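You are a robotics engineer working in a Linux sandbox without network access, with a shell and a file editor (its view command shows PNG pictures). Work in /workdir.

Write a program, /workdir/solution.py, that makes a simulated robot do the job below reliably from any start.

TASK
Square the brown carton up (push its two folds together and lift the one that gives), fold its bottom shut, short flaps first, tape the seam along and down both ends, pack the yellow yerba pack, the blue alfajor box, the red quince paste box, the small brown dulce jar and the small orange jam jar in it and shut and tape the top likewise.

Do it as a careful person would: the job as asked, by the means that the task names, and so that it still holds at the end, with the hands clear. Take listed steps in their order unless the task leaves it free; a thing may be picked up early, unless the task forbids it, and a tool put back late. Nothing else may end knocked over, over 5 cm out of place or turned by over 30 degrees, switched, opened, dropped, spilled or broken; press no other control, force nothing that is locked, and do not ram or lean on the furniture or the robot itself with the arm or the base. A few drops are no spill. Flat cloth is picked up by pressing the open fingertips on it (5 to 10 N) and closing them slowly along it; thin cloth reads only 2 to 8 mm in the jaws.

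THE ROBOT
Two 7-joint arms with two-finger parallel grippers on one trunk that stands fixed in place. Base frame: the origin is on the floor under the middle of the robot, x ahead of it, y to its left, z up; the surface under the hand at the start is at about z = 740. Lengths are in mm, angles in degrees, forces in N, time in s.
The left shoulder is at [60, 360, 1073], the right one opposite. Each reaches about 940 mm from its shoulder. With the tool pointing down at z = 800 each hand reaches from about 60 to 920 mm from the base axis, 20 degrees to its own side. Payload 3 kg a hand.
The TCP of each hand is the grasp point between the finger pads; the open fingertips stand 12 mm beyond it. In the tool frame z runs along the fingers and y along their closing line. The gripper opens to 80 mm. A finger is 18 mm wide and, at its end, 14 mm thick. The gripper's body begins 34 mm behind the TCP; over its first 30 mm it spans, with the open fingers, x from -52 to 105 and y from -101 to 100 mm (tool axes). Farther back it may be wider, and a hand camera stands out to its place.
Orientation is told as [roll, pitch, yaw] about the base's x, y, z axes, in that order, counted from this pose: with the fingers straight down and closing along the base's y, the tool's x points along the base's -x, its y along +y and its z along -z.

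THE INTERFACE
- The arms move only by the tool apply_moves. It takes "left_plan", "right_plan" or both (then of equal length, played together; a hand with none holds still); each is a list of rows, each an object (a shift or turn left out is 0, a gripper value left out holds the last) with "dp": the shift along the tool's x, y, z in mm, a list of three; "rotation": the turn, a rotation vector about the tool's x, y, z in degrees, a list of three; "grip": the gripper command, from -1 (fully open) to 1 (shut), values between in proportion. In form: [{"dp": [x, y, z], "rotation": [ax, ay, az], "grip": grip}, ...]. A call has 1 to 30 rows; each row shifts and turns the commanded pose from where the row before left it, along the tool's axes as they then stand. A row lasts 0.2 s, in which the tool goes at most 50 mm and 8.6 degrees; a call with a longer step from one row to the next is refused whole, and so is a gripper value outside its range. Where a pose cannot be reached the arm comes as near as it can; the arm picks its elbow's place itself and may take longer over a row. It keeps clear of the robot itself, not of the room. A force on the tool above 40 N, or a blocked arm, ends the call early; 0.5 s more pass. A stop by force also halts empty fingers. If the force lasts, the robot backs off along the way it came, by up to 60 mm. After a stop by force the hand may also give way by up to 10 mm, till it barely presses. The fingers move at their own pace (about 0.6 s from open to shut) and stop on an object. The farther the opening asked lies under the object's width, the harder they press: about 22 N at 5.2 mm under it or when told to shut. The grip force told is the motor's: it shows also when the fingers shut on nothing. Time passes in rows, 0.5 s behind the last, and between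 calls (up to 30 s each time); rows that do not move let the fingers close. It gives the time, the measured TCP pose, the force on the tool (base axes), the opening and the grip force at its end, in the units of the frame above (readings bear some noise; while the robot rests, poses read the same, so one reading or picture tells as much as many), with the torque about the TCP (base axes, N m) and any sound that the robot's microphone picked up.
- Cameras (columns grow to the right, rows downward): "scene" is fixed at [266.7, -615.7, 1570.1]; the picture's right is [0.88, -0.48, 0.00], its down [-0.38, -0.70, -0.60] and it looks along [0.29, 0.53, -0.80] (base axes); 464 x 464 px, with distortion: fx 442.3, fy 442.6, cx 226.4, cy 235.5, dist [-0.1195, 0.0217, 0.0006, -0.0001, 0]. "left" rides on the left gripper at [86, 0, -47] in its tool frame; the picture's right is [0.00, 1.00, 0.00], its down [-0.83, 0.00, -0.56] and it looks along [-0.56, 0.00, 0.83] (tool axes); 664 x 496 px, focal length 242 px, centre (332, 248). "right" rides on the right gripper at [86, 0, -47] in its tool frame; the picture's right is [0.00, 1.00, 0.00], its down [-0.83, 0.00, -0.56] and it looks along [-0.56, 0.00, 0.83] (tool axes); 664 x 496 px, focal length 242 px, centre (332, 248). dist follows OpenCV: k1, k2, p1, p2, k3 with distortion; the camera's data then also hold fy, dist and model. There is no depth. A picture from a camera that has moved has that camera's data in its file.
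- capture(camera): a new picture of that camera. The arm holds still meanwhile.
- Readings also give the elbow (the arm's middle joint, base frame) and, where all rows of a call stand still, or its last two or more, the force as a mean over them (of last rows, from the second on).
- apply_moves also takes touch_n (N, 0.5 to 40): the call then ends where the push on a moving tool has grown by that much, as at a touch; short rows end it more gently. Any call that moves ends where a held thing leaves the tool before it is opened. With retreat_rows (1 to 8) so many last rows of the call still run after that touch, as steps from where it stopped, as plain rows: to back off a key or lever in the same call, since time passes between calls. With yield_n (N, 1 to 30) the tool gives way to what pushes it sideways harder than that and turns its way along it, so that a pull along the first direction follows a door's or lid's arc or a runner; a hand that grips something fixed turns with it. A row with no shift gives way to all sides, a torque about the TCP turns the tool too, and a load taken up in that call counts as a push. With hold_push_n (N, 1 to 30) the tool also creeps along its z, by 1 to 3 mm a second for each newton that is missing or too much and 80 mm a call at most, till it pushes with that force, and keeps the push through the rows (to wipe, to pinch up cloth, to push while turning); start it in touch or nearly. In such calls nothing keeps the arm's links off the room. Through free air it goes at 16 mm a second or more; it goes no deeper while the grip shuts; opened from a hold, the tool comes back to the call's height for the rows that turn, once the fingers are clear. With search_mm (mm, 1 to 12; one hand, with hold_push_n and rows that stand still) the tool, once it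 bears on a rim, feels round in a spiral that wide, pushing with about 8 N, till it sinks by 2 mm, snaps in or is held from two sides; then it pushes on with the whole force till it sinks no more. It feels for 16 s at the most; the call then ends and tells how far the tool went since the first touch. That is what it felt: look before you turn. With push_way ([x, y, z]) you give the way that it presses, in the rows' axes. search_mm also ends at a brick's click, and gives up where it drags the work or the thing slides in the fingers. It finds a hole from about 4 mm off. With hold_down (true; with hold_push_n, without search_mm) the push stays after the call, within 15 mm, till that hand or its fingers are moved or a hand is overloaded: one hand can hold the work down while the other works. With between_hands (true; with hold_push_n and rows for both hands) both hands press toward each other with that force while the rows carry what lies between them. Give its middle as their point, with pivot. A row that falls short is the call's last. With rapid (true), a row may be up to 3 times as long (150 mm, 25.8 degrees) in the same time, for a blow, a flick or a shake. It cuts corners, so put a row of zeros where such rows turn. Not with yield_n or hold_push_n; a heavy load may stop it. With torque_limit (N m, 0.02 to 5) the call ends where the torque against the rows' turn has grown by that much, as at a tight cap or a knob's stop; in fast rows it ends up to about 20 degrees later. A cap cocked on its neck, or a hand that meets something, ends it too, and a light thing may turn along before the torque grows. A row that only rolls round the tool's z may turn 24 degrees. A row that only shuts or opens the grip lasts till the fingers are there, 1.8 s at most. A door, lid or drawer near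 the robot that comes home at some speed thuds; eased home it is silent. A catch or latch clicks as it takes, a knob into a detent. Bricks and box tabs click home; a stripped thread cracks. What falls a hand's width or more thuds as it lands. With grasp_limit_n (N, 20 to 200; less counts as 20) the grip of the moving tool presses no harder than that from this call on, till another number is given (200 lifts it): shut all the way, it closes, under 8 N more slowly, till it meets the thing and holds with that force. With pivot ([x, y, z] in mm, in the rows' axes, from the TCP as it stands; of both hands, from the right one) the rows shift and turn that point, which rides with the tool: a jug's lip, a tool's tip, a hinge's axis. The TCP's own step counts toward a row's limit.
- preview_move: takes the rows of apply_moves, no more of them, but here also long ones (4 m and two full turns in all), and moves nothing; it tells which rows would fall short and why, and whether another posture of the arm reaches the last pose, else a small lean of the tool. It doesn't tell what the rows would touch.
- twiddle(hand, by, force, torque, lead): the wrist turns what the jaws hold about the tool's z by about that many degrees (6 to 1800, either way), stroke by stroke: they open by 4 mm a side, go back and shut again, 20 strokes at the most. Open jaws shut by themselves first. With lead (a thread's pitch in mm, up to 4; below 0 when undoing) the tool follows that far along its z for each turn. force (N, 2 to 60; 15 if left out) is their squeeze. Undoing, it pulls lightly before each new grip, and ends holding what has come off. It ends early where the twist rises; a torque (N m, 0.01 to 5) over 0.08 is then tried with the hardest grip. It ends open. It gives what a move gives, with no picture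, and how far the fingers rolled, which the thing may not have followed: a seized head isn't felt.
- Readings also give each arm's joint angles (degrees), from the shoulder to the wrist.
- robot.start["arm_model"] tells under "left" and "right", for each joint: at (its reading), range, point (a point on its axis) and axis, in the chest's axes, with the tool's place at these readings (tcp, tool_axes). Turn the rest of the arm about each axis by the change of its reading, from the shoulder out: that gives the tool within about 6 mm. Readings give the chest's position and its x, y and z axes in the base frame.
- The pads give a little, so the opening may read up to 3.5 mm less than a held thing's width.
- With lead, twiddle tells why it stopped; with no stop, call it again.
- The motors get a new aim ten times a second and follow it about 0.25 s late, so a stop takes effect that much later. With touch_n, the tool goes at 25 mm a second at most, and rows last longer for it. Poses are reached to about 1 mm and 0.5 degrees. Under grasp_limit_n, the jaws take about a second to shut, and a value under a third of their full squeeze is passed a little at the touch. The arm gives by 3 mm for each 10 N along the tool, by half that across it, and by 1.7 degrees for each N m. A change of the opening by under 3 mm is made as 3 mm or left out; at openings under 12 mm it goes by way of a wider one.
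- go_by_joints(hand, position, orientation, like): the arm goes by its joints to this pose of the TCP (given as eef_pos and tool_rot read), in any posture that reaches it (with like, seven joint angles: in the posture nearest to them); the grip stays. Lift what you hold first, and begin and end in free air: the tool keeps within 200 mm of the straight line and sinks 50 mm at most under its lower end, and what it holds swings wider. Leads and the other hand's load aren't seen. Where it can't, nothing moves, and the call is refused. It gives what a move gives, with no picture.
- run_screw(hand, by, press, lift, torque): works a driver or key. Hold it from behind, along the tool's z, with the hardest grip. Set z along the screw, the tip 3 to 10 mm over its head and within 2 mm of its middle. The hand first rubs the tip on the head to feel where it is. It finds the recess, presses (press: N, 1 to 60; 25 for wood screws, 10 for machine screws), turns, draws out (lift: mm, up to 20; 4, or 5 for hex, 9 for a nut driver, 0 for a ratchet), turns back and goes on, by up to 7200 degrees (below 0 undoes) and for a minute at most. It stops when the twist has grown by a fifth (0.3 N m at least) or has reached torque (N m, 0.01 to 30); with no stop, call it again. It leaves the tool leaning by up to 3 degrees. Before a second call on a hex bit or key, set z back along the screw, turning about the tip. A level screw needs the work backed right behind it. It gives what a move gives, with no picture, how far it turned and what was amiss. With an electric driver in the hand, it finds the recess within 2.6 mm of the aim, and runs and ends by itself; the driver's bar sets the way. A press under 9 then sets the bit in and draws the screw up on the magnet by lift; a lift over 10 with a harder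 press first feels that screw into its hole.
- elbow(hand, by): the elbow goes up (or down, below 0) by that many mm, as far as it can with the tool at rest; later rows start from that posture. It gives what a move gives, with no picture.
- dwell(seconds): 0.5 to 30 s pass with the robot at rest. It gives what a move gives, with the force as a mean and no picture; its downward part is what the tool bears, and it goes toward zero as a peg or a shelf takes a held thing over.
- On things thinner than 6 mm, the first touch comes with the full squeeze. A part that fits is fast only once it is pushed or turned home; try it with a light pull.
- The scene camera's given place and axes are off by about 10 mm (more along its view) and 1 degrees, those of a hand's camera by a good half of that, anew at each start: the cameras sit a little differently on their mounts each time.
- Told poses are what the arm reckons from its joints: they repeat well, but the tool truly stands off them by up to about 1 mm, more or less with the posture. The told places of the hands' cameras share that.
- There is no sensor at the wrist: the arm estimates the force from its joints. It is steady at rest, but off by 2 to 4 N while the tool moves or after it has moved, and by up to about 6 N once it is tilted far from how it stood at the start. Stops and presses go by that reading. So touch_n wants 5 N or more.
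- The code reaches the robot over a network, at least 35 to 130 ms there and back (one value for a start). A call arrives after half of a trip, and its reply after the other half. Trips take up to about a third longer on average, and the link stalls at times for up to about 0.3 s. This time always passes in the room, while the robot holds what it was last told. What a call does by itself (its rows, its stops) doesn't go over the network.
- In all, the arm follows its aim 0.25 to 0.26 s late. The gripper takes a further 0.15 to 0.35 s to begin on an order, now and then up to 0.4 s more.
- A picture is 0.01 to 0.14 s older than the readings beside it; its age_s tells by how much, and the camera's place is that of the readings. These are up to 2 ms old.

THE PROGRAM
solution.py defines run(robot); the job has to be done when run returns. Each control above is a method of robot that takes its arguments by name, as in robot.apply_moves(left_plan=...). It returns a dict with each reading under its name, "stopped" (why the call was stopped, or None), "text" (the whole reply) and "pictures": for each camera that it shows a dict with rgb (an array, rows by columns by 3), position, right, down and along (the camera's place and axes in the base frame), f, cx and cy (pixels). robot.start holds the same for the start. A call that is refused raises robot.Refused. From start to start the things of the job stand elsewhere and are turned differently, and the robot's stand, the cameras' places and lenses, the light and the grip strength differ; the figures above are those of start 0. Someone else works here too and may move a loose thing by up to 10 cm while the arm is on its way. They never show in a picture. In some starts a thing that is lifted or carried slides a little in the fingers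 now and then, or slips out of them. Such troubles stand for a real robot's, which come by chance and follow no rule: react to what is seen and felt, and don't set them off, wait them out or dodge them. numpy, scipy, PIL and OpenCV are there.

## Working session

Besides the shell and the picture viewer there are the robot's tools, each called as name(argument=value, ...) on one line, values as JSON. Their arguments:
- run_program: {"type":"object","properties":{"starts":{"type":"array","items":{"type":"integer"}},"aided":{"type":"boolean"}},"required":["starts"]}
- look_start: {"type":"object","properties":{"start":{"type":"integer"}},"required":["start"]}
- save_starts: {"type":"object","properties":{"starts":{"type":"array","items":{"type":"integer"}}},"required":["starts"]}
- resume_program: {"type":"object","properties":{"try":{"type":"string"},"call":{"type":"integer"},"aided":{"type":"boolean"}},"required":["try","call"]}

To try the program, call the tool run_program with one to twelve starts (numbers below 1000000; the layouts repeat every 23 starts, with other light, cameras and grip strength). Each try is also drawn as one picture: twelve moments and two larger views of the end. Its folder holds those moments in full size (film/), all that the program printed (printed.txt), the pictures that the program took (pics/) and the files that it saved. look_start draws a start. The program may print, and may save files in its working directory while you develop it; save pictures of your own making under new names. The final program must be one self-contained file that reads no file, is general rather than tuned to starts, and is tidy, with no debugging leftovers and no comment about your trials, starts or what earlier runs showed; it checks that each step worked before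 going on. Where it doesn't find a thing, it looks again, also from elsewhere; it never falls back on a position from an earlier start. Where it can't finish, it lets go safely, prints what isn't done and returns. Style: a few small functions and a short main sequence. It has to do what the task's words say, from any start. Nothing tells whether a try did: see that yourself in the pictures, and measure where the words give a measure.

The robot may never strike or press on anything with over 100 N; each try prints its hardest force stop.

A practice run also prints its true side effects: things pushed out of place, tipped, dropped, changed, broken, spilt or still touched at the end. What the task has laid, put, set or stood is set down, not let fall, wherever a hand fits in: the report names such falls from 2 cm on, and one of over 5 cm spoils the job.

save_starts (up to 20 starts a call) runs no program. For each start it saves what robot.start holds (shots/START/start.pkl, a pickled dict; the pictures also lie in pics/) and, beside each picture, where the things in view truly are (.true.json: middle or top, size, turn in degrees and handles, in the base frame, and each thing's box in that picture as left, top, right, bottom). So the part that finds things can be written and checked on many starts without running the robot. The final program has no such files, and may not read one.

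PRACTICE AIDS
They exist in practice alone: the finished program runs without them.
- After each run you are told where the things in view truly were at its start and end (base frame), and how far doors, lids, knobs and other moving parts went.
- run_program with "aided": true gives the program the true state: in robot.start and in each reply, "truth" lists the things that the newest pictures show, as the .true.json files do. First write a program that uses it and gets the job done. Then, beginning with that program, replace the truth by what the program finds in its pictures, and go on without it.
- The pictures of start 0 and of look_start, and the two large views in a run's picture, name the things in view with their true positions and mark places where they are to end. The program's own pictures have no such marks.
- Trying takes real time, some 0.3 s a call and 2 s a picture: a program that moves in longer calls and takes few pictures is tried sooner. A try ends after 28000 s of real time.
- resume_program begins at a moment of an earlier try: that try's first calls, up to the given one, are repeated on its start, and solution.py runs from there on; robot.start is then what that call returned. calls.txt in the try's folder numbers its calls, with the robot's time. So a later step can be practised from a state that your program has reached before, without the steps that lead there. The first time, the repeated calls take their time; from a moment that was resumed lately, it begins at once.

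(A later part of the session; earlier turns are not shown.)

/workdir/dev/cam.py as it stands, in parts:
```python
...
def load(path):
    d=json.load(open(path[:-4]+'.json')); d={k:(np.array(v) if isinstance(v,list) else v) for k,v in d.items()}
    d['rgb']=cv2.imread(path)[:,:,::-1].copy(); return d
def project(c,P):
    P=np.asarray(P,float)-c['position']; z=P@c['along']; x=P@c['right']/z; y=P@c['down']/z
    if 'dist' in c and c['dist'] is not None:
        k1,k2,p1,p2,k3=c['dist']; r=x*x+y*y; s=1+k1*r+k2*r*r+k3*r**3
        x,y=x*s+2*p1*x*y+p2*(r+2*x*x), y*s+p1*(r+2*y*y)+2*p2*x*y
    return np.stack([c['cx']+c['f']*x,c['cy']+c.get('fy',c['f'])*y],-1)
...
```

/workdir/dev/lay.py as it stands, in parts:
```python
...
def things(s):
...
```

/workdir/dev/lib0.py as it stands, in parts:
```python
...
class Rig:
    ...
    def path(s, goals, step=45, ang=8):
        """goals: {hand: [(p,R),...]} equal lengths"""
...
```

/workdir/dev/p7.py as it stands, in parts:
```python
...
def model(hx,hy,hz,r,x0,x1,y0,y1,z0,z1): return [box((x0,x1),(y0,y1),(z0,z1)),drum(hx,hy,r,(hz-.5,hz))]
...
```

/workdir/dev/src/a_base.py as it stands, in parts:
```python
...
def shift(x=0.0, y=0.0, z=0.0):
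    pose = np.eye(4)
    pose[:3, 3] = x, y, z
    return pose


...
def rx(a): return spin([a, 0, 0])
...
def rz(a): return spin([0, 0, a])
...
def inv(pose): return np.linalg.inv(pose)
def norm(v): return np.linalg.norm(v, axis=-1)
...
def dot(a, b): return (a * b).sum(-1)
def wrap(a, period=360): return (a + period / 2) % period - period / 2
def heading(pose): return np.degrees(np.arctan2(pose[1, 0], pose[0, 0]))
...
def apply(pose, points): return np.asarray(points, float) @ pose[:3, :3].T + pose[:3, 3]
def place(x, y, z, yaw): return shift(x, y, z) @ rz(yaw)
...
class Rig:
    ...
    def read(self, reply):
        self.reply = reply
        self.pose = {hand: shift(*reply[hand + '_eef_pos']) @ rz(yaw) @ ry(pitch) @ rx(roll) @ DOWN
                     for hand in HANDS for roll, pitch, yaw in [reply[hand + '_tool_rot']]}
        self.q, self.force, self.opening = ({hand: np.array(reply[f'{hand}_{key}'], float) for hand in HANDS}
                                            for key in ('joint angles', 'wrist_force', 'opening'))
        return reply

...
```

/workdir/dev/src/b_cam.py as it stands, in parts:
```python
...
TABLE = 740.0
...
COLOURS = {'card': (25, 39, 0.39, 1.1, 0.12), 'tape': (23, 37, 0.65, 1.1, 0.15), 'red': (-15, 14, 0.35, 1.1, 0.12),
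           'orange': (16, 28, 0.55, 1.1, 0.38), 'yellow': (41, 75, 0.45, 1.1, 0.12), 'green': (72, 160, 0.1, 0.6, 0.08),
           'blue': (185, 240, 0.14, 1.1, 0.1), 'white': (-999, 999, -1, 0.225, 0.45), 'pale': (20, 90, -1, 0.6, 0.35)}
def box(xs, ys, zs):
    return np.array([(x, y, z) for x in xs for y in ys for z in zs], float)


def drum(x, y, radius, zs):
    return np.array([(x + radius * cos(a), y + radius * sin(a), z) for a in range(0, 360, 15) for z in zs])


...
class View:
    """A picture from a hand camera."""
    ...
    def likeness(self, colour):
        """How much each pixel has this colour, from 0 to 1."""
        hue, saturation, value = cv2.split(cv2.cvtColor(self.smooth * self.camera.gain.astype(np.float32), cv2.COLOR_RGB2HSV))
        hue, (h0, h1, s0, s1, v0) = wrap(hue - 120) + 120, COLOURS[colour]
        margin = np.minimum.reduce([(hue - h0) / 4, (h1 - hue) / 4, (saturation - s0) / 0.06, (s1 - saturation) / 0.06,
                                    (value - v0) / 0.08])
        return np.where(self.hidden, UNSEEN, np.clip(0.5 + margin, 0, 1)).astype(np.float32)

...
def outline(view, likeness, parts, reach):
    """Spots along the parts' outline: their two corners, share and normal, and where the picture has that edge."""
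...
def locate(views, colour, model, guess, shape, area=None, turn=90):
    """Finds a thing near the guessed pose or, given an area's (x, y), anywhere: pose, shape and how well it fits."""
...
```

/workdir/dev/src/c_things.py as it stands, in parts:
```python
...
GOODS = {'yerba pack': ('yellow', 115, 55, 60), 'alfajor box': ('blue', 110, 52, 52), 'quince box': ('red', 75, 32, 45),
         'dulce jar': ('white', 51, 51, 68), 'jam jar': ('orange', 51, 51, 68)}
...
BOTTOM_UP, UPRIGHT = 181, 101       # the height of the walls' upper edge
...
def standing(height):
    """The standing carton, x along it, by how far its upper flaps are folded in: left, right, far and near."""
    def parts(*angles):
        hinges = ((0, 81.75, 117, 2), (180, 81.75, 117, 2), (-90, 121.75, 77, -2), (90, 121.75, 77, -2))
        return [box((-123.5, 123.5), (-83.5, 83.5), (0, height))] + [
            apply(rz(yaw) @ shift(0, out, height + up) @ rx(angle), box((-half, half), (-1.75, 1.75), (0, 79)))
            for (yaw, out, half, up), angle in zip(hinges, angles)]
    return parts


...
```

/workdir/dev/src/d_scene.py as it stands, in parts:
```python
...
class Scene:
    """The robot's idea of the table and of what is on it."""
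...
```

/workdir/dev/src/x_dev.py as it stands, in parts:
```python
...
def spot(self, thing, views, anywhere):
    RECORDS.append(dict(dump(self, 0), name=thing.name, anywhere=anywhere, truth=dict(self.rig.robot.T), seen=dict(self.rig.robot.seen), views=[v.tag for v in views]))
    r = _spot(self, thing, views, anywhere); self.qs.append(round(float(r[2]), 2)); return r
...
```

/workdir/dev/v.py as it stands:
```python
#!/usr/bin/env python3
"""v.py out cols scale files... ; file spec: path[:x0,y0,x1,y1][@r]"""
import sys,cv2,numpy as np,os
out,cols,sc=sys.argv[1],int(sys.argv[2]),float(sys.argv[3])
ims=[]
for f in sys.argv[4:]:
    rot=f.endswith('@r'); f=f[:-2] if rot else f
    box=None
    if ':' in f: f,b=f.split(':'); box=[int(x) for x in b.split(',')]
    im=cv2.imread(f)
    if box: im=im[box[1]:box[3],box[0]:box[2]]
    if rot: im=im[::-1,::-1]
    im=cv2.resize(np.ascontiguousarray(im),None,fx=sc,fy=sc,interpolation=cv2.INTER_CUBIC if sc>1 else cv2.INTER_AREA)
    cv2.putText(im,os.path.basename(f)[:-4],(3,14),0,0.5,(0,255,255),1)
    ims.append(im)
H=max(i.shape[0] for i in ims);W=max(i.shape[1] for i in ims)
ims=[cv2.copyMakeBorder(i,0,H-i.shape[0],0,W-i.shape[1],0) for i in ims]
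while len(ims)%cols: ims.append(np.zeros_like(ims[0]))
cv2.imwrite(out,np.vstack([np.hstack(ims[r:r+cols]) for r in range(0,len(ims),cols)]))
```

```bash
cd /workdir/runs; cat 069*/log.txt | cut -c1-250; ls 069*/pics | tr '\n' ' '
```

```text
gun centre in nominal gun frame [-2.7 -0.3 12.6] handle [-90.5 -17.   43.9] roller nominal [149.8  -2.  138.8]
[('', [4.2, 81.7, 131.0]), ('right wall', [-121.2, 3.3, 131.0]), ('back wall', [-3.2, -81.2, 131.0]), ('left wall', [122.7, -4.2, 131.0])]
  240 apply r [0,-1,14] [-3,1,-2] 78.0 22.0 
146 [146.8   1.3 138.9]
  241 apply r [0,-1,13] [-1,0,-4] 78.0 22.0 
142 [142.5   1.  138.9]
  242 apply r [0,-1,14] [-2,0,-4] 78.0 22.0 
139 [140.3   1.6 138.9]
  243 apply r [-1,-1,14] [-1,2,-4] 78.0 22.0 
136 [139.6   2.4 137.9]
  244 apply r [0,-1,14] [0,2,-3] 78.0 22.0 
133 [138.    2.7 138.4]
  245 apply r [0,-2,14] [0,2,-3] 78.0 22.2 
130 [135.6   3.4 138. ]
  246 apply r [-1,-2,14] [0,4,-4] 78.0 22.5 
127 [132.7   3.5 138.6]
gun centre in nominal gun frame [-3.8  1.5 13.4] handle [-91.5 -19.4  43.7] roller nominal [132.7   3.5 138.6]
[('', [4.2, 81.7, 132.0]), ('right wall', [-121.2, 3.3, 131.0]), ('back wall', [-3.6, -82.1, 132.0]), ('left wall', [121.8, -3.7, 132.0])]
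  250 apply r [0,-2,14] [0,5,-3] 78.0 22.8 
124 [129.7   4.1 138.6]
  251 apply r [0,-2,14] [2,3,-2] 78.0 23.0 
121 [127.    4.2 138.3]
gun centre in nominal gun frame [-3.9  2.9 13.9] handle [-90.8 -21.   43.8] roller nominal [127.    4.2 138.3]
[('', [4.2, 81.7, 131.0]), ('right wall', [-121.2, 3.3, 131.0]), ('back wall', [-3.6, -82.1, 132.0]), ('left wall', [122.7, -4.2, 132.0])]
  255 apply r [0,-2,13] [0,4,-3] 78.2 23.0 
gun centre in nominal gun frame [-4.1  3.1 13.6] handle [-90.8 -19.8  43. ] roller nominal [126.2   3.8 164.4]
[('', [4.2, 81.7, 132.0]), ('right wall', [-121.2, 3.3, 131.0]), ('back wall', [-3.6, -82.1, 132.0]), ('left wall', [121.8, -3.7, 132.0])]
300_scene.json 300_scene.png 301_left.json 301_left.png 302_right.json 302_right.png 310_scene.json 310_scene.png 311_left.json 311_left.png 312_right.json 312_right.png 315_scene.json 315_scene.png 316_left.json 316_left.png 317_right.json 317_right.png 319_scene.json 319_scene.png 320_left.json 320_left.png 321_right.json 321_right.png 
```

```bash
cd /workdir/runs/069_start0/pics; python3 ../../../dev/v.py /workdir/dev/a.png 3 0.8 300_scene.png 301_left.png 302_right.png; grep -l . ../../068_start*/printed.txt; for s in 0 1 2 3 4 5 6 7 8 9 10 11 12 13 14 15 16 17 18 19 20 21 22; do python3 - <<E
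import pickle
s=pickle.load(open('/workdir/shots/$s/start.pkl','rb'))
import re
print($s, [l[:100] for l in s.get('text','').splitlines() if ' N' in l][:1], end=';')
E
done 2>&1 | cut -c1-300
```

```text
../../068_start0/printed.txt
../../068_start1/printed.txt
../../068_start3/printed.txt
../../068_start9/printed.txt
0 [];1 [];2 [];3 [];4 [];5 [];6 [];7 [];8 [];9 [];10 [];11 [];12 [];13 [];14 [];15 [];16 [];17 [];18 [];19 [];20 [];21 [];22 [];
```

View /workdir/dev/a.png

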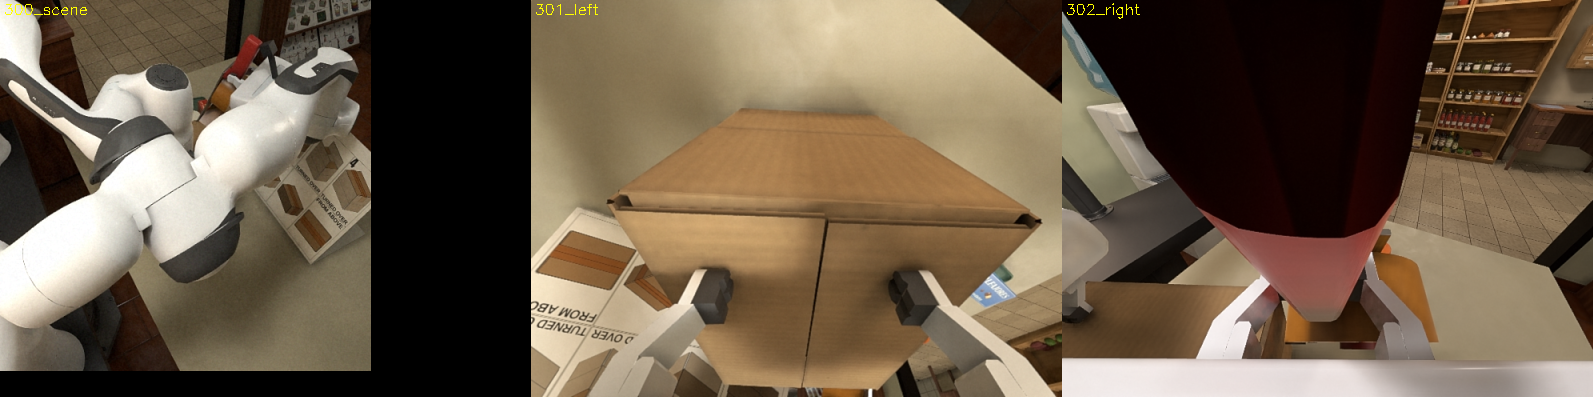

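```bash
cd /workdir/runs; awk '/^STEP 12/,0' 068_start3/log.txt | head -18 | cut -c1-150 | tail -7; ls 068_start3/pics | tail -5; cd 068_start3/pics; python3 ../../../dev/v.py /workdir/dev/a.png 2 1 $(ls *_left.png | tail -2)
```

```text
F 462 dulce jar [644. 131.  97.]  [1.0] err [-1.1  1.1] 0.0 
  463 apply l [0,2,2] [0,2,-1] 68.9 80.1 
  464 apply l [0,2,2] [0,2,-1] 49.7 80.1 
  465 apply l [-1,1,-1] [0,2,0] 43.0 80.1 stopped in row 5 (left hand): the held thing left the tool; the commanded pose is now the measured one
TROUBLE ['stopped in row 5 (left hand): the held thing left the tool; the commanded pose is now the measured one'] [ 29.  23. -11. 119.  48.  37.  78.
FAILED Traceback (most recent call last):
  File "solution.py", line 1259, in run
517_left.png
518_right.json
518_right.png
519_scene.json
519_scene.png
```

View /workdir/dev/a.png

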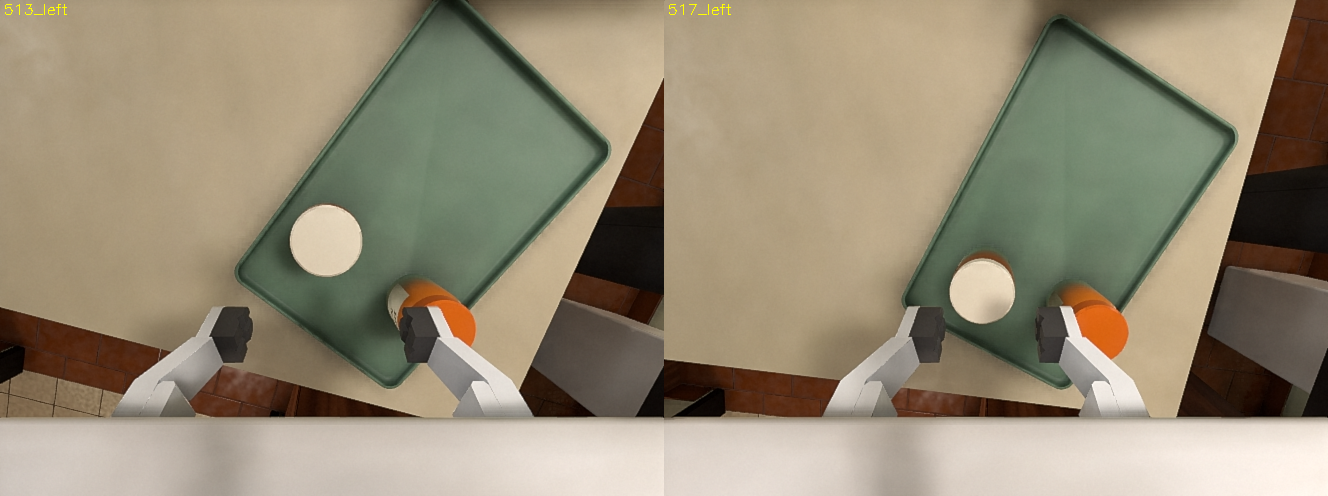

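```bash
cd /workdir/runs; for r in 067_start2 068_start3 068_start9; do for k in 9 10 11 12 13; do awk "/^STEP $k /,/^(DONE $k |FAILED)/" $r/log.txt | grep -A3 -E '^F [0-9]+ (yerba|alf|quince|dulce|jam)' | grep apply | awk '{printf "%s %s | ", $4,$6}'; echo; done; done; grep -E '^ *46[2-6] ' 068_start3/calls.txt
```

```text
[0,0,2] 72.9 | [-1,0,2] 53.6 | [-1,-1,0] 54.0 | 
[1,0,1] 69.9 | [1,-2,4] 54.4 | [0,1,0] 52.9 | 
[-2,0,2] 50.0 | [-2,1,2] 31.1 | [0,0,0] 31.1 | 
[0,0,1] 68.8 | [0,0,0] 50.3 | [-1,-2,-1] 50.3 | 
[0,0,2] 68.8 | [1,-2,5] 47.4 | [0,2,-1] 47.4 | 
[0,2,3] 73.1 | [0,2,2] 53.9 | [-1,0,-1] 53.9 | 
[-1,2,2] 70.0 | [-1,2,2] 51.1 | [-1,2,0] 51.1 | 
[1,2,2] 49.3 | [1,2,1] 31.1 | [0,1,-2] 31.1 | 
[0,2,2] 68.9 | [0,2,2] 49.7 | [-1,1,-1] 43.0 | 

[0,-1,-1] 73.1 | [0,-1,-1] 53.8 | [2,1,-2] 53.8 | 
[2,1,0] 70.0 | [2,2,2] 51.0 | [1,-1,-3] 51.0 | 
[0,-1,1] 50.1 | [1,-1,1] 30.8 | [2,-1,-1] 30.8 | 
[2,0,1] 68.9 | [2,-1,1] 50.1 | [2,0,-5] 50.1 | 
[2,-1,1] 68.9 | [2,-1,1] 48.4 | [2,-1,-2] 48.4 | 
462 694.3 s capture
463 696.2 s apply_moves
464 698.1 s apply_moves
465 699.5 s apply_moves
466 699.5 s capture
```

```bash
cd /workdir/dev; cat p0.py | head -40 | cut -c1-180; cat p8.py | cut -c1-200; cat mock.py | cut -c1-200
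```

```text
import sys,json,glob,time,pickle,numpy as np,cv2
SRC='/workdir/dev/src/'
for f in ('a_base','b_cam','c_things'): exec(open(SRC+f+'.py').read())
np.set_printoptions(suppress=True,precision=1,linewidth=200)
from cam import load
from lay import things
def layout(s):
    T=things(s); T.update(json.load(open(f'/workdir/runs/034_start{s}/T.json'))); return T
LENS=np.eye(4); LENS[:3,:3]=np.array([[0,1,0],[-cos(34),0,-sin(34)],[-sin(34),0,cos(34)]]).T; LENS[:3,3]=86,0,-47
def views_of(d,cams,opening=80,pat='*'):
    V=[]
    for f in sorted(glob.glob(d+f'/pics/{pat}.png')):
        if 'scene' in f or '/000_' in f: continue
        v=View(cams[f.split('_')[-1][:-4]],load(f)); tool=v.told@inv(LENS); o=opening/2
        v.hidden=v.cover([apply(tool,np.vstack([box((-11,11),(s*(o-3),s*(o+17)),[14]),box((-13,15),(s*(o-3),s*(o+30)),[-38])])) for s in (-1,1)]+[apply(tool,box((-20,0),(-100,100),
        V.append(v)
    return V
NAMES={'yerba pack':'yellow yerba pack','alfajor box':'blue alfajor box','quince box':'red quince paste box','dulce jar':'small brown dulce jar','jam jar':'small orange jam jar'}
def draw(v,parts,im=None,col=(0,255,255)):
    im=v.rgb.copy() if im is None else im
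    for p in parts: cv2.polylines(im,[cv2.convexHull((8*v.project(p)).clip(-1e5,1e5).astype(np.int32))],True,col,1,cv2.LINE_AA,3)
    return im
from p0 import *
R='/workdir/runs/067_start2'; S=pickle.load(open(R+'/state15.pkl','rb')); cams={h:Camera() for h in HANDS}
for h in HANDS: cams[h].mount,cams[h].gain=S['cams'][h]
T=[]
for pat,P,h,sh in (('35[89]',place(551,-192,740,21),101,(0,0,0,0)),('17[78]',place(544,-255,740,71),181,(0,0,0,0)),('24[78]',place(549,-194,740,21),181,(53,53,88,88))):
    V=views_of(R,cams,80,pat+'*'); m=standing(h); Q,s,q=locate(V,'card',m,P,sh); print(Q[:2,3],heading(Q),s,q)
    for v in V:
        parts=[apply(Q,p) for p in m(*s)]; im=v.rgb.copy(); i,j,share,n,e=outline(v,v.likeness('card'),parts,4); C=np.vstack(parts); uv=v.project(C[i]+(C[j]-C[i])*share); d=e-dot(uv,n)
        im=cv2.resize(im,None,fx=2,fy=2,interpolation=cv2.INTER_CUBIC)
        for p,nn,dd in zip(uv,n,d): cv2.circle(im,(2*p+.5).astype(int).tolist(),1,(255,0,0) if np.isnan(dd) else (0,255,0) if abs(dd)<1 else (255,255,0) if dd>0 else (0,255,255),-1)
        T.append(im[330:900,380:940])
cv2.imwrite('a.png',np.vstack([np.hstack(T[k::2]) for k in (0,1)])[:,:,::-1])
import sys,json,time,numpy as np
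SRC='/workdir/dev/src/'
for f in ('a_base','b_cam','c_things','d_scene','e_plans','f_steps'): exec(compile(open(SRC+f+'.py').read(),f,'exec'))
np.set_printoptions(suppress=True,precision=1,linewidth=200)
import pickle,warnings; warnings.simplefilter('ignore')
LAY=json.load(open('/workdir/dev/layouts.json'))
class Mock:
    class Refused(Exception): pass
    def __init__(s,start):
        S=pickle.load(open(f'/workdir/shots/{start}/start.pkl','rb')); s.q={h:np.array(S[h+'_joint angles']) for h in HANDS}
        s.p={h:links(h,s.q[h][None])[2][0] for h in HANDS}; s.o={h:80. for h in HANDS}; s.start=s.rep(); s.n=0; s.low=99
    def rep(s,stop=None):
        r={'stopped':stop,'text':''}
        for h in HANDS:
            e=Rotation.from_matrix((s.p[h]@DOWN)[:3,:3]).as_euler('xyz',degrees=True)
            r.update({h+'_eef_pos':s.p[h][:3,3],h+'_tool_rot':e,h+'_joint angles':s.q[h],h+'_wrist_force':[0,0,0],h+'_opening':s.o[h]})
        return r
    def apply_moves(s,left_plan=None,right_plan=None,**k):
        s.n+=1
        for h,rows in (('left',left_plan),('right',right_plan)):
            for r in rows or []:
                if 'grip' in r: s.o[h]=40*(1-r['grip']); continue
                p=s.p[h]@shift(*r['dp'])@spin(r['rotation']); q=postures(h,p)
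                if not len(q): return s.rep('unreachable '+h)
                m=np.minimum(np.minimum(q-LOW,HIGH-q).min(1),15); E=links(h,q)[0]; d=np.maximum(np.abs(q-s.q[h])[:,3:].max(1),norm(E-links(h,s.q[h][None])[0])/4)
                j=(d-1.1*m+0.01*np.abs(q-s.q[h])[:,:3].sum(1)-0.1*E[:,2]).argmin()
                if d[j]>95: return s.rep(f'jump {h} {s.q[h]} {q[j]}')
                s.p[h],s.q[h]=p,q[j]
        return s.rep()
    def go_by_joints(s,hand,position,orientation,like):
        s.n+=1; s.q[hand]=np.array(like); s.p[hand]=links(hand,s.q[hand][None])[2][0]; return s.rep()
def survey(self):
    L=LAY[str(self.start)]; self.edge=L['edge']
    for n,t in self.things.items(): t.pose=place(*L[n][:2],TABLE,L[n][2])
def find(self,thing,views=None,hands=HANDS):
    if not views: self.watch(thing,hands)
Scene.look=lambda s,h:None; Scene.find=find; require=lambda *a:None; taped=lambda *a:[0]
STEPS[0]=('look',survey)
_cs=Scene.choose_site
def cs(self,places,costs,tasks,spheres,slide=None):
    t=time.time(); s=_cs(self,places,costs,tasks,spheres,slide); plans=[joined(k) for k in tasks]; B=self.blocks(self.carton,table=False)
    g=min([least_gap(swept([s],spheres),B)]+[least_gap(swept([s@p for p in P],HAND_BALLS),B) for pl in plans for P in pl.values()])
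    m=[round(min(best_chain(h,[s@p for p in P],self.blocks(self.carton))[0] for h,P in pl.items())) for pl in plans]
    print(f'  ({s[0,3]:.0f} {s[1,3]:.0f} {heading(s):.0f}) g{g:.0f} m{m} {time.time()-t:.0f}s'.replace(', ',','),end='',flush=True); return s
Scene.choose_site=cs
if __name__=='__main__':
  for st in map(int,sys.argv[1:]):
    Scene.start=st; r=Mock(st); t=time.time(); print(st,LAY[str(st)]['edge'],np.round(LAY[str(st)]['carton']),end=''); run(r); print(' calls',r.n,f'{time.time()-t:.0f}s')
```

```bash
cd /workdir/dev; cat > rp.py <<'E'
import sys,json,glob,time,pickle,numpy as np,cv2,os
SRC='/workdir/dev/src/'
for f in ('a_base','b_cam','c_things','d_scene','e_plans','f_steps'): exec(compile(open(SRC+f+'.py').read(),f,'exec'))
np.set_printoptions(suppress=True,precision=1,linewidth=200)
from cam import load
TRUE = {'carton': 'brown carton', 'leaflet': 'carton leaflet', 'tape gun': 'red tape gun', 'tray': 'green parts tray', 'yerba pack': 'yellow yerba pack', 'alfajor box': 'blue alfajor box',
        'quince box': 'red quince paste box', 'dulce jar': 'small brown dulce jar', 'jam jar': 'small orange jam jar'}
def records(run, name=None):
    d=glob.glob(f'/workdir/runs/{run}')[0]; pics=[f for f in sorted(glob.glob(d+'/pics/*.png'),key=lambda f:int(os.path.basename(f).split('_')[0])) if '/000_' not in f]
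    for r in pickle.load(open(d+'/records.pkl','rb')):
        if name is None or r['name'] in name: r['pics'],r['run']=pics,run; yield r
def setup(r):
    sc=Scene(None); sc.edge=r['edge']
    for h,c in sc.cameras.items(): c.mount,c.gain=r['cams'][h]
    for n,t in sc.things.items(): t.pose,t.shape=r['things'][n]
    if r['height']: sc.carton.model=standing(int(r['height']))
    V=[]
    for k,h,m in r['views']:
        f=r['pics'][k-1]; assert h in f,(f,h); v=View(sc.cameras[h],load(f)); v.robot=v.hidden=cv2.imdecode(np.frombuffer(m,np.uint8),0); v.file=f; V.append(v)
    return sc,V
def true_pose(r,near):
    T,n=r['truth'],r['n']; fresh=lambda k:k in T and n-r['seen'][k]<=2
    if r['name']=='carton' and r['height']:
        W={k:np.array(T[x]['centre'][:2]) for k,x in (('f','brown carton'),('b','brown carton back wall'),('l','brown carton left wall'),('r','brown carton right wall')) if fresh(x)}
        L={k:apply(inv(near),[*p,0])[:2] for k,p in W.items()}; N={k:np.sign(p)*([0,81.75] if k in 'fb' else [121.75,0]) for k,p in L.items()}
        if len(W)<3: return None
        x=least_squares(lambda x:np.concatenate([apply(place(x[0],x[1],0,x[2]),[*N[k],0])[:2]-L[k] for k in W]),[0,0,0.]).x
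        return near@place(x[0],x[1],0,x[2])
    t=T.get(TRUE[r['name']])
    if t is None: return None
    yaw=heading(near) if 'jar' in r['name'] else heading(near)+wrap(t['yaw']+90*(r['name']=='carton')-heading(near),180)
    return place(*t['centre'][:2],TABLE,yaw)
def error(r,pose):
    P=true_pose(r,pose)
    return None if P is None else np.array([*(inv(pose)@P)[:2,3],heading(inv(pose)@P)])
def overlay(v,colour,parts,zoom=2,size=520):
    im=cv2.resize(v.rgb,None,fx=zoom,fy=zoom,interpolation=cv2.INTER_CUBIC); i,j,share,n,e=outline(v,v.likeness(colour),parts,4); C=np.vstack(parts); uv=v.project(C[i]+(C[j]-C[i])*share); d=e-dot(uv,n)
    for p,dd in zip(uv,d): cv2.circle(im,(zoom*(p+.5)).astype(int).tolist(),1,(255,0,0) if np.isnan(dd) else (0,255,0) if abs(dd)<1 else (255,255,0) if dd>0 else (0,255,255),-1)
    a=v.project(C); c=(zoom*(a.min(0)+a.max(0))/2).astype(int); im=np.pad(im,((size,size),(size,size),(0,0))); c=np.clip(c,0,[zoom*664,zoom*496])
    return im[c[1]+size//2:c[1]+size//2+size,c[0]+size//2:c[0]+size//2+size]
def sheet(T,cols,out='a.png'):
    T=T+[T[0]*0]*(-len(T)%cols); cv2.imwrite('/workdir/dev/'+out,np.vstack([np.hstack(T[k:k+cols]) for k in range(0,len(T),cols)])[:,:,::-1])
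E
cat > q1.py <<'E'
from rp import *
for run in ('068_start0','068_start1','068_start3','068_start9'):
    for r in records(run,['carton']):
        if not r['height'] or r['anywhere']: continue
        sc,V=setup(r); p,s,q=sc.spot(sc.carton,V,False); print(run[-1],r['n'],int(r['height']),s.round(),round(q,2),error(r,p))
E
python3 q1.py | paste - - 
```

```text
0 173 181 [-1. -1.  1. -7.] 0.62 [-3.9  1.2 -0. ]	0 198 181 [-0. -1. 97. 95.] 0.75 [-2.4  1.1 -0.6]
0 215 181 [ 1.  1. 93. 95.] 0.55 [ 0.7  0.9 -0.5]	0 236 181 [45. 44. 87. 88.] 0.71 [ 0.5 -0.3 -2.1]
0 301 181 [54. 53. 89. 90.] 0.71 [-0.8 -1.2 -2. ]	1 152 181 [-1.  0.  1.  1.] 0.76 [-0.3  0.4  0.6]
1 176 181 [-1. -0. 97. 97.] 0.83 [ 0.2  0.3 -0.2]	1 193 181 [ -0.  -1. 103.  99.] 0.73 [-0.7 -0.3  0.4]
1 210 181 [48. 45. 87. 91.] 0.76 [ 0.2 -0.7 -0.1]	1 276 181 [57. 53. 88. 88.] 0.8 [ 0.4 -1.9  0.1]
3 172 181 [-1.  0. -4. -3.] 0.83 [-0.5  0.8  0.3]	3 198 181 [ -2.   0.  96. 148.] 0.85 [-0.6  1.   0.1]
3 215 181 [ -1.  -3. 100. 136.] 0.67 [-3.  -0.4 -0.8]	3 236 181 [46. 45. 88. 89.] 0.78 [-0.4  0.4 -0.5]
3 301 181 [88. 89. 86. 85.] 0.81 [-0.4  0.  -0.3]	3 337 101 [ 0. -1. -1. -2.] 0.87 [ 0.1 -0.3  0.2]
3 358 101 [-32. -32.  -3.  -3.] 0.86 [ 0.2 -0.3 -0. ]	3 389 101 [-34. -32.  -0.  -1.] 0.93 [-0.9 -1.   0.2]
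3 416 101 [-34. -31.  -0.  -1.] 0.92 [-1.  -1.  -0.2]	3 451 101 [-33. -32.  -0.  -2.] 0.91 [-0.6 -1.2  0. ]
9 154 181 [-1. -0. -0.  1.] 0.7 [0.3 0.2 0.7]	9 180 181 [ -2.   0.  94. 160.] 0.78 [ 0.3  0.7 -0.1]
9 198 181 [ -1.   1. 101. 165.] 0.62 [-0.7  1.  -0.5]	9 219 181 [47. 46. 88. 88.] 0.68 [-0.3  1.6 -0.5]
9 287 181 [88. 89. 72. 86.] 0.65 [-0.2  1.1 -0.3]	9 323 101 [-0.  1. -1. -3.] 0.79 [0.4 1.  0.5]
9 346 101 [-31. -32.  -3.  -3.] 0.72 [ 0.8  0.2 -0.3]	9 376 101 [-34. -32.   0.  -1.] 0.77 [ 0.1 -0.5 -0. ]
9 409 101 [-35. -32.  -0.  -1.] 0.76 [ 0.  -0.4 -0.1]	9 440 101 [-35. -32.   0.  -1.] 0.76 [ 0.2 -0.5  0.1]
9 469 101 [-35. -32.   0.  -1.] 0.8 [ 0.3 -0.7  0. ]	9 493 101 [-34. -32.   0.  -1.] 0.79 [ 0.3 -0.5  0.1]
9 503 101 [-31. -31.  -3.  -4.] 0.72 [ 0.3  0.2 -0.1]	9 541 101 [45. 52. 84. 72.] 0.85 [0.3 1.2 0.1]
```

```bash
cd /workdir/dev; cat > q2.py <<'E'
from rp import *
T=[]
for run,n,sh in (('068_start0',173,(0,0,0,0)),('068_start0',236,(44,44,88,88)),('068_start3',215,(0,0,85,86))):
    r=[r for r in records(run,['carton']) if r['n']==n][0]; sc,V=setup(r); P=true_pose(r,sc.carton.pose)
    for v in V: T.append(overlay(v,'card',[apply(P,p) for p in sc.carton.model(*sh)]))
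sheet(T[::2]+T[1::2],3)
E
python3 q2.py
```

```text
(no output)
```

View /workdir/dev/a.png

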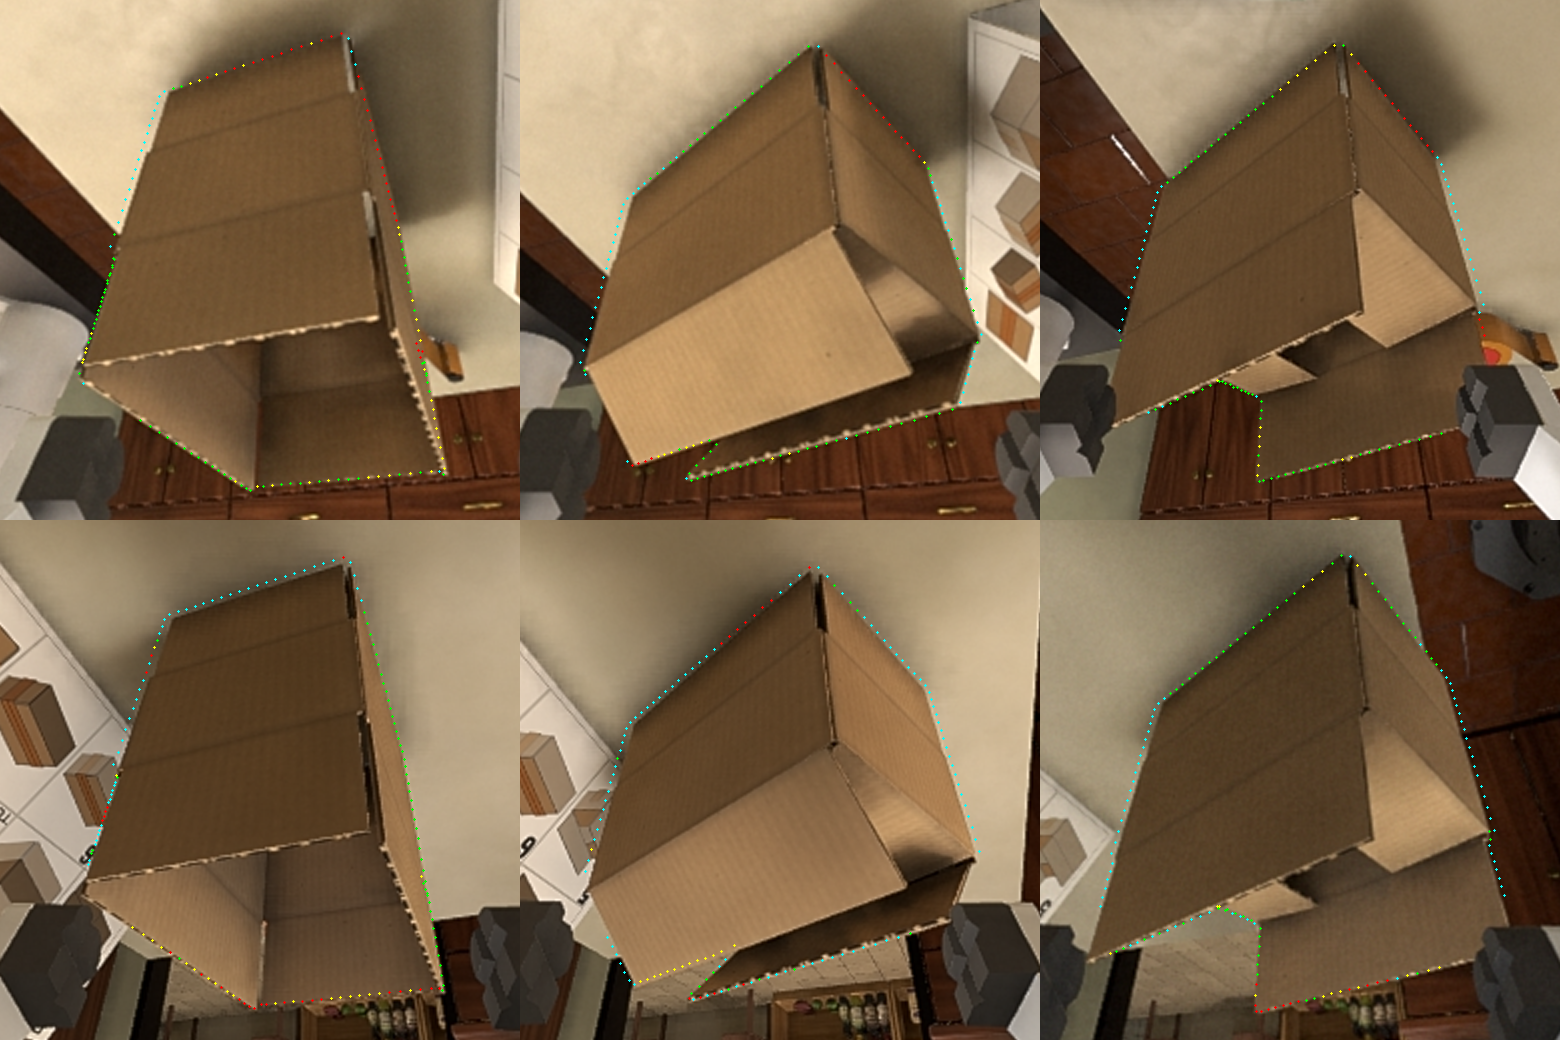

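```bash
cd /workdir/dev; cat > q3.py <<'E'
from rp import *
def model(height,d,angles):
    a,b,c,e,ia,ib,hl,hs,Ll,Ls,wl,ws,ul,us=d
    ring=lambda a,b,c,e,z:np.vstack([box((-a,a),(-b,b),z),box((-c,c),(-e,e),z)])
    body=np.vstack([ring(a,b,c,e,(height-101,height)),ring(a,b-ib,c-ia,e,[0])])
    hinges=((0,hl,wl,ul,Ll),(180,hl,wl,ul,Ll),(-90,hs,ws,us,Ls),(90,hs,ws,us,Ls))
    return [body]+[apply(rz(yaw)@shift(0,out,height+up)@rx(an),box((-half,half),(-1.75,1.75),(0,L))) for (yaw,out,half,up,L),an in zip(hinges,angles)]
d0=np.array([123.5,80,120,83.5,3,3,81.75,121.75,79,79,117,77,2,-2.])
D=[]
for run in ('068_start0','068_start1','068_start3','068_start9'):
    for r in records(run,['carton']):
        if not r['height'] or r['anywhere']: continue
        sc,V=setup(r); p,s,q=sc.spot(sc.carton,V,False); P=true_pose(r,p); T=r['truth']; end='bottom' if r['height']>150 else 'top'; an=[]
        for dirn in ((0,1),(0,-1),(1,0),(-1,0)):
            an.append(max((t for n,t in T.items() if n.endswith(end+' flap')),key=lambda t:apply(inv(P),t['centre'])[:2]@dirn)['now'])
        D.append((r,V,[v.likeness('card') for v in V],P,an,s))
d=d0.copy()
for it in range(2):
    O=[[outline(v,l,[apply(P,p) for p in model(r['height'],d,an)],4) for v,l in zip(V,Ls)] for r,V,Ls,P,an,s in D]
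    def res(d):
        out=[]
        for (r,V,Ls,P,an,s),Os in zip(D,O):
            C=apply(P,np.vstack(model(r['height'],d,an)))
            out+=[dot(v.project(C[i]+(C[j]-C[i])*sh),n)-e for v,(i,j,sh,n,e) in zip(V,Os)]
        return np.concatenate(out+[(d-d0)/1.])
    print(np.nanmean(np.abs(res(d))<1),np.nanmedian(res(d)))
    d=least_squares(lambda d:np.nan_to_num(res(d)),d,loss='cauchy',f_scale=.8).x; print(d,np.nanmean(np.abs(res(d))<1),np.isnan(res(d)).mean())
for nm,dd in (('nom',d0),('fit',d)):
    E=[]
    for r,V,Ls,P,an,s in D:
        p,s2,q=locate(V,'card',lambda *a:model(r['height'],dd,a),r['things']['carton'][0],r['things']['carton'][1]); E.append([*error(r,p),q,r['height']])
    E=np.array(E); np.set_printoptions(precision=2)
    for h in (181,101): e=E[E[:,4]==h]; print(nm,h,'rms',np.sqrt((e[:,:3]**2).mean(0)),'max',np.abs(e[:,:3]).max(0),'q',e[:,3].mean().round(2),e[:,3].min().round(2))
E
time python3 q3.py
```

```text
0.4658006362672322 0.0
[122.7  80.1 119.6  83.2   6.6   5.2  81.5 122.1  81.   80.8 117.4  76.6   0.6  -3.1] 0.5820077765995051 0.12106751502297632
0.5271763146266019 0.0
[122.7  80.1 119.6  83.2   8.1   4.3  81.6 122.2  81.1  80.8 117.5  76.6   0.6  -3.3] 0.5841802916482546 0.12116659301811754
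nom 181 rms [0.91 0.86 0.62] max [2.49 1.47 1.61] q 0.78 0.62
nom 101 rms [0.57 0.74 0.24] max [1.01 1.19 0.65] q 0.82 0.7
fit 181 rms [0.78 0.76 0.5 ] max [2.24 1.3  1.27] q 0.81 0.71
fit 101 rms [0.77 0.54 0.24] max [1.37 1.03 0.6 ] q 0.82 0.72
real	0m34.982s
user	0m35.627s
sys	0m0.901s
```

```bash
cd /workdir/dev; python3 - <<'E'
import re
p='src/c_things.py'; s=open(p).read()
a=s.index("    def parts(*angles):"); b=s.index("    return parts")
s=s[:a]+'''    def ring(long, short, zs):
        return np.vstack([box((-long, long), (-83.3, 83.3), zs), box((-123, 123), (-short, short), zs)])

    def parts(*angles):
        hinges = ((0, 81.75, 117.5, 0.5), (180, 81.75, 117.5, 0.5), (-90, 122, 77, -3), (90, 122, 77, -3))
        return [np.vstack([ring(119.5, 80, (height - UPRIGHT, height)), ring(113, 76, [0])])] + [
            apply(rz(yaw) @ shift(0, out, height + up) @ rx(angle), box((-half, half), (-1.75, 1.75), (0, 81)))
            for (yaw, out, half, up), angle in zip(hinges, angles)]
'''+s[b:]
open(p,'w').write(s)
E
cat > q4.py <<'E'
from rp import *
T=[]
for run in ('068_start3','068_start9'):
  for r in records(run,list(GOODS)):
    if len(r['views'])>1 or r['anywhere']: continue
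    sc,V=setup(r); t=sc.things[r['name']]; P=true_pose(r,t.pose); p,s,q=sc.spot(t,V,False); print(r['name'],q,error(r,p))
    T.append(overlay(V[0],t.colour,[apply(P,p) for p in t.model()],3,380))
sheet(T[1:],4)
E
python3 q4.py
```

```text
yerba pack 0.9903846153846154 [ 0.2  0.1 -0.2]
alfajor box 0.8217821782178217 [ 1.  -0.9  0.1]
quince box 0.7352941176470589 [ 0.9  0.1 -0.5]
dulce jar 1.0 [-1.1  1.1  0. ]
yerba pack 0.9152542372881356 [ 0.1  0.8 -0.2]
alfajor box 0.7280701754385965 [-0.5  1.1 -0.5]
quince box 0.5256410256410257 [-0.5  0.6 -0.7]
dulce jar 0.6081081081081081 [ 1.   1.2 -0. ]
jam jar 0.4782608695652174 [ 3.3  2.4 -0. ]
```

View /workdir/dev/a.png

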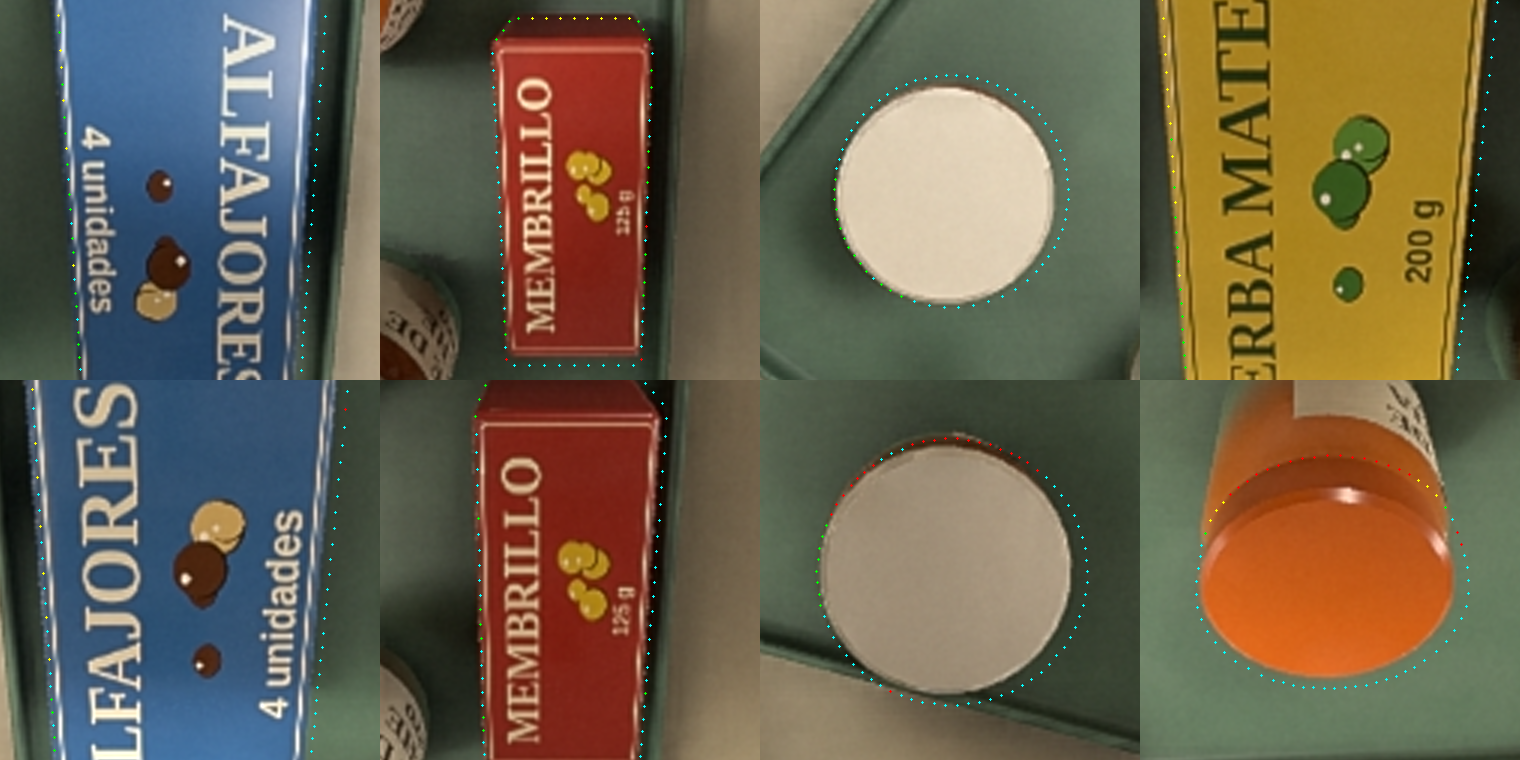

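```bash
cd /workdir/dev; cat > q5.py <<'E'
from rp import *
np.set_printoptions(precision=2)
RUNS=('068_start0','068_start1','068_start3','068_start9')
def data(name):
    D=[]
    for run in RUNS:
        for r in records(run,[name]):
            if len(r['views'])==1 and r['anywhere']: continue
            sc,V=setup(r); t=sc.things[name]; p,s,q=sc.spot(t,V,r['anywhere']); D.append((r,V,true_pose(r,p),t.colour))
    return D
def tune(D,model,d0,fit_it=True):
    d=np.array(d0,float); L=[[v.likeness(c) for v in V] for r,V,P,c in D]
    for it in range(3*fit_it):
        O=[[outline(v,l,[apply(P,p) for p in model(d)],4) for v,l in zip(V,Ls)] for (r,V,P,c),Ls in zip(D,L)]
        def res(d): return np.concatenate([dot(v.project(C[i]+(C[j]-C[i])*sh),n)-e for (r,V,P,c),Os in zip(D,O) for C in [apply(P,np.vstack(model(d)))] for v,(i,j,sh,n,e) in zip(V,Os)]+[(d-d0)/1.])
        d=least_squares(lambda d:np.nan_to_num(res(d)),d,loss='cauchy',f_scale=.8).x
    E=[]
    for r,V,P,c in D:
        p,s,q=locate(V,c,lambda:model(d),P@shift(3,3),()); E.append(f"{len(V)}:{norm(error(r,p)[:2]):.1f}/{q:.2f}")
    print(d,' '.join(E))
for name in GOODS:
    D=data(name); c,l,w,h=GOODS[name]; print(name)
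    if l>w: m=lambda d:[box((-d[0],d[0]),(-d[1],d[1]),(d[2],d[3]))]; d0=[l/2,w/2,5,5+h]
    else: m=lambda d:[drum(0,0,d[0],(d[1],d[2]))]; d0=[25.5,63,73]
    tune(D,m,d0,False); tune(D,m,d0)
    if 'jam' in name:
        for v0 in (0.38,0.2):
            COLOURS['orange']=(16,28,.55,1.1,v0) if v0>.3 else (14,30,.55,1.1,v0)
            tune(D,lambda d:[drum(0,0,d[0],(d[1],d[2])),drum(0,0,d[3],(d[4],d[5]))],[24,63,73,25,45,58])
            tune(D,lambda d:[drum(0,0,d[0],(d[1],d[2])),drum(0,0,d[3],(d[4],d[5]))],[24,63,73,25,8,58])
        COLOURS['orange']=(16,28,.78,1.1,.45); tune(D,m,d0)
E
time python3 q5.py
```

```text
yerba pack
[57.5 27.5  5.  65. ] 12:1.3/0.92 12:0.5/0.93 12:0.6/0.78 1:0.2/0.99 12:0.3/0.95 1:0.9/0.92
[57.54 27.52  6.35 64.06] 12:1.4/0.93 12:0.5/0.94 12:0.5/0.78 1:0.2/1.00 12:0.2/0.95 1:0.8/0.95
alfajor box
[55. 26.  5. 57.] 12:1.0/0.77 12:0.3/0.82 12:0.8/0.80 1:1.4/0.80 12:1.1/0.80 1:1.2/0.72
[54.23 24.97  4.61 56.16] 12:0.6/0.78 12:0.8/0.89 12:0.6/0.82 1:0.9/0.95 12:0.6/0.81 1:2.0/0.94
quince box
[37.5 16.   5.  50. ] 12:0.3/0.68 12:1.5/0.63 12:1.3/0.58 1:1.0/0.72 12:1.7/0.63 1:0.8/0.53
[37.03 15.1   6.38 48.2 ] 12:1.2/0.72 12:0.6/0.67 12:1.1/0.61 1:1.3/0.97 12:0.4/0.65 1:0.3/0.84
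dulce jar
[25.5 63.  73. ] 12:1.2/0.80 12:1.3/0.87 12:0.6/0.92 1:1.5/1.00 12:0.9/0.90 1:1.6/0.57
[24.21 69.98 71.05] 12:1.0/0.96 12:0.9/0.95 12:0.6/1.00 1:1.7/1.00 12:1.0/0.99 1:1.3/0.69
jam jar
[25.5 63.  73. ] 12:2.0/0.66 12:5.5/0.68 12:1.2/0.63 12:2.4/0.76 1:4.0/0.54
[24.69 44.94 70.1 ] 12:1.2/0.81 12:1.4/0.93 12:1.0/0.81 12:1.1/0.89 1:1.0/0.85
[24.71 46.19 70.04 24.78 45.21 68.64] 12:1.4/0.81 12:1.2/0.91 12:0.9/0.81 12:0.9/0.87 1:1.0/0.86
[24.57 41.84 70.17 24.6  41.13 69.63] 12:1.5/0.81 12:1.1/0.90 12:0.7/0.82 12:0.8/0.89 1:1.7/0.82
[24.61 34.35 70.15 24.86 37.63 68.25] 12:1.6/0.81 12:1.2/0.84 12:0.8/0.79 12:0.9/0.88 1:1.3/0.66
[24.62 39.17 70.12 24.59 28.6  69.66] 12:1.4/0.83 12:1.2/0.89 12:0.7/0.80 12:0.8/0.92 1:1.2/0.83
[23.81 45.64 70.13] 12:1.0/0.79 12:1.8/0.82 12:0.7/0.63 12:0.9/0.78 1:1.1/0.71
real	0m54.170s
user	0m55.211s
sys	0m1.199s
```

```bash
cd /workdir/dev; grep -n heard ../runs/068_start9/log.txt | cut -c1-110; cat > q6.py <<'E'
from rp import *
T=[]
for run,ns in (('068_start9',(287,323)),('068_start3',(301,337))):
  for r in records(run,['carton']):
    if r['n'] in ns and not r['anywhere']:
        sc,V=setup(r); P=true_pose(r,sc.carton.pose)
        for v in V:
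            c=v.project(apply(P,[0,0,110])).astype(int); im=np.pad(v.rgb,((130,130),(130,130),(0,0)))[c[1]:c[1]+260,c[0]:c[0]+260]; T.append(cv2.resize(im,None,fx=1.5,fy=1.5,interpolation=cv2.INTER_CUBIC))
sheet(T,4)
E
python3 q6.py
```

```text
252:  245 apply r [0,0,16] [3,3,-6] 78.7 22.1  heard: rip
253:  246 apply r [0,0,16] [0,2,-4] 78.7 22.1  heard: rip
255:  248 apply r [0,0,16] [1,0,0] 79.8 22.1  heard: rip, rip
258:  251 apply r [0,1,2] [0,1,0] 80.1 22.4  heard: rip, rip, rip, rip
259:  252 apply r [0,1,2] [0,3,-2] 80.1 21.8  heard: rip
272:  265 go_by right [2,-1,0] [0,1,-3] 80.1 22.1  heard: snap
```

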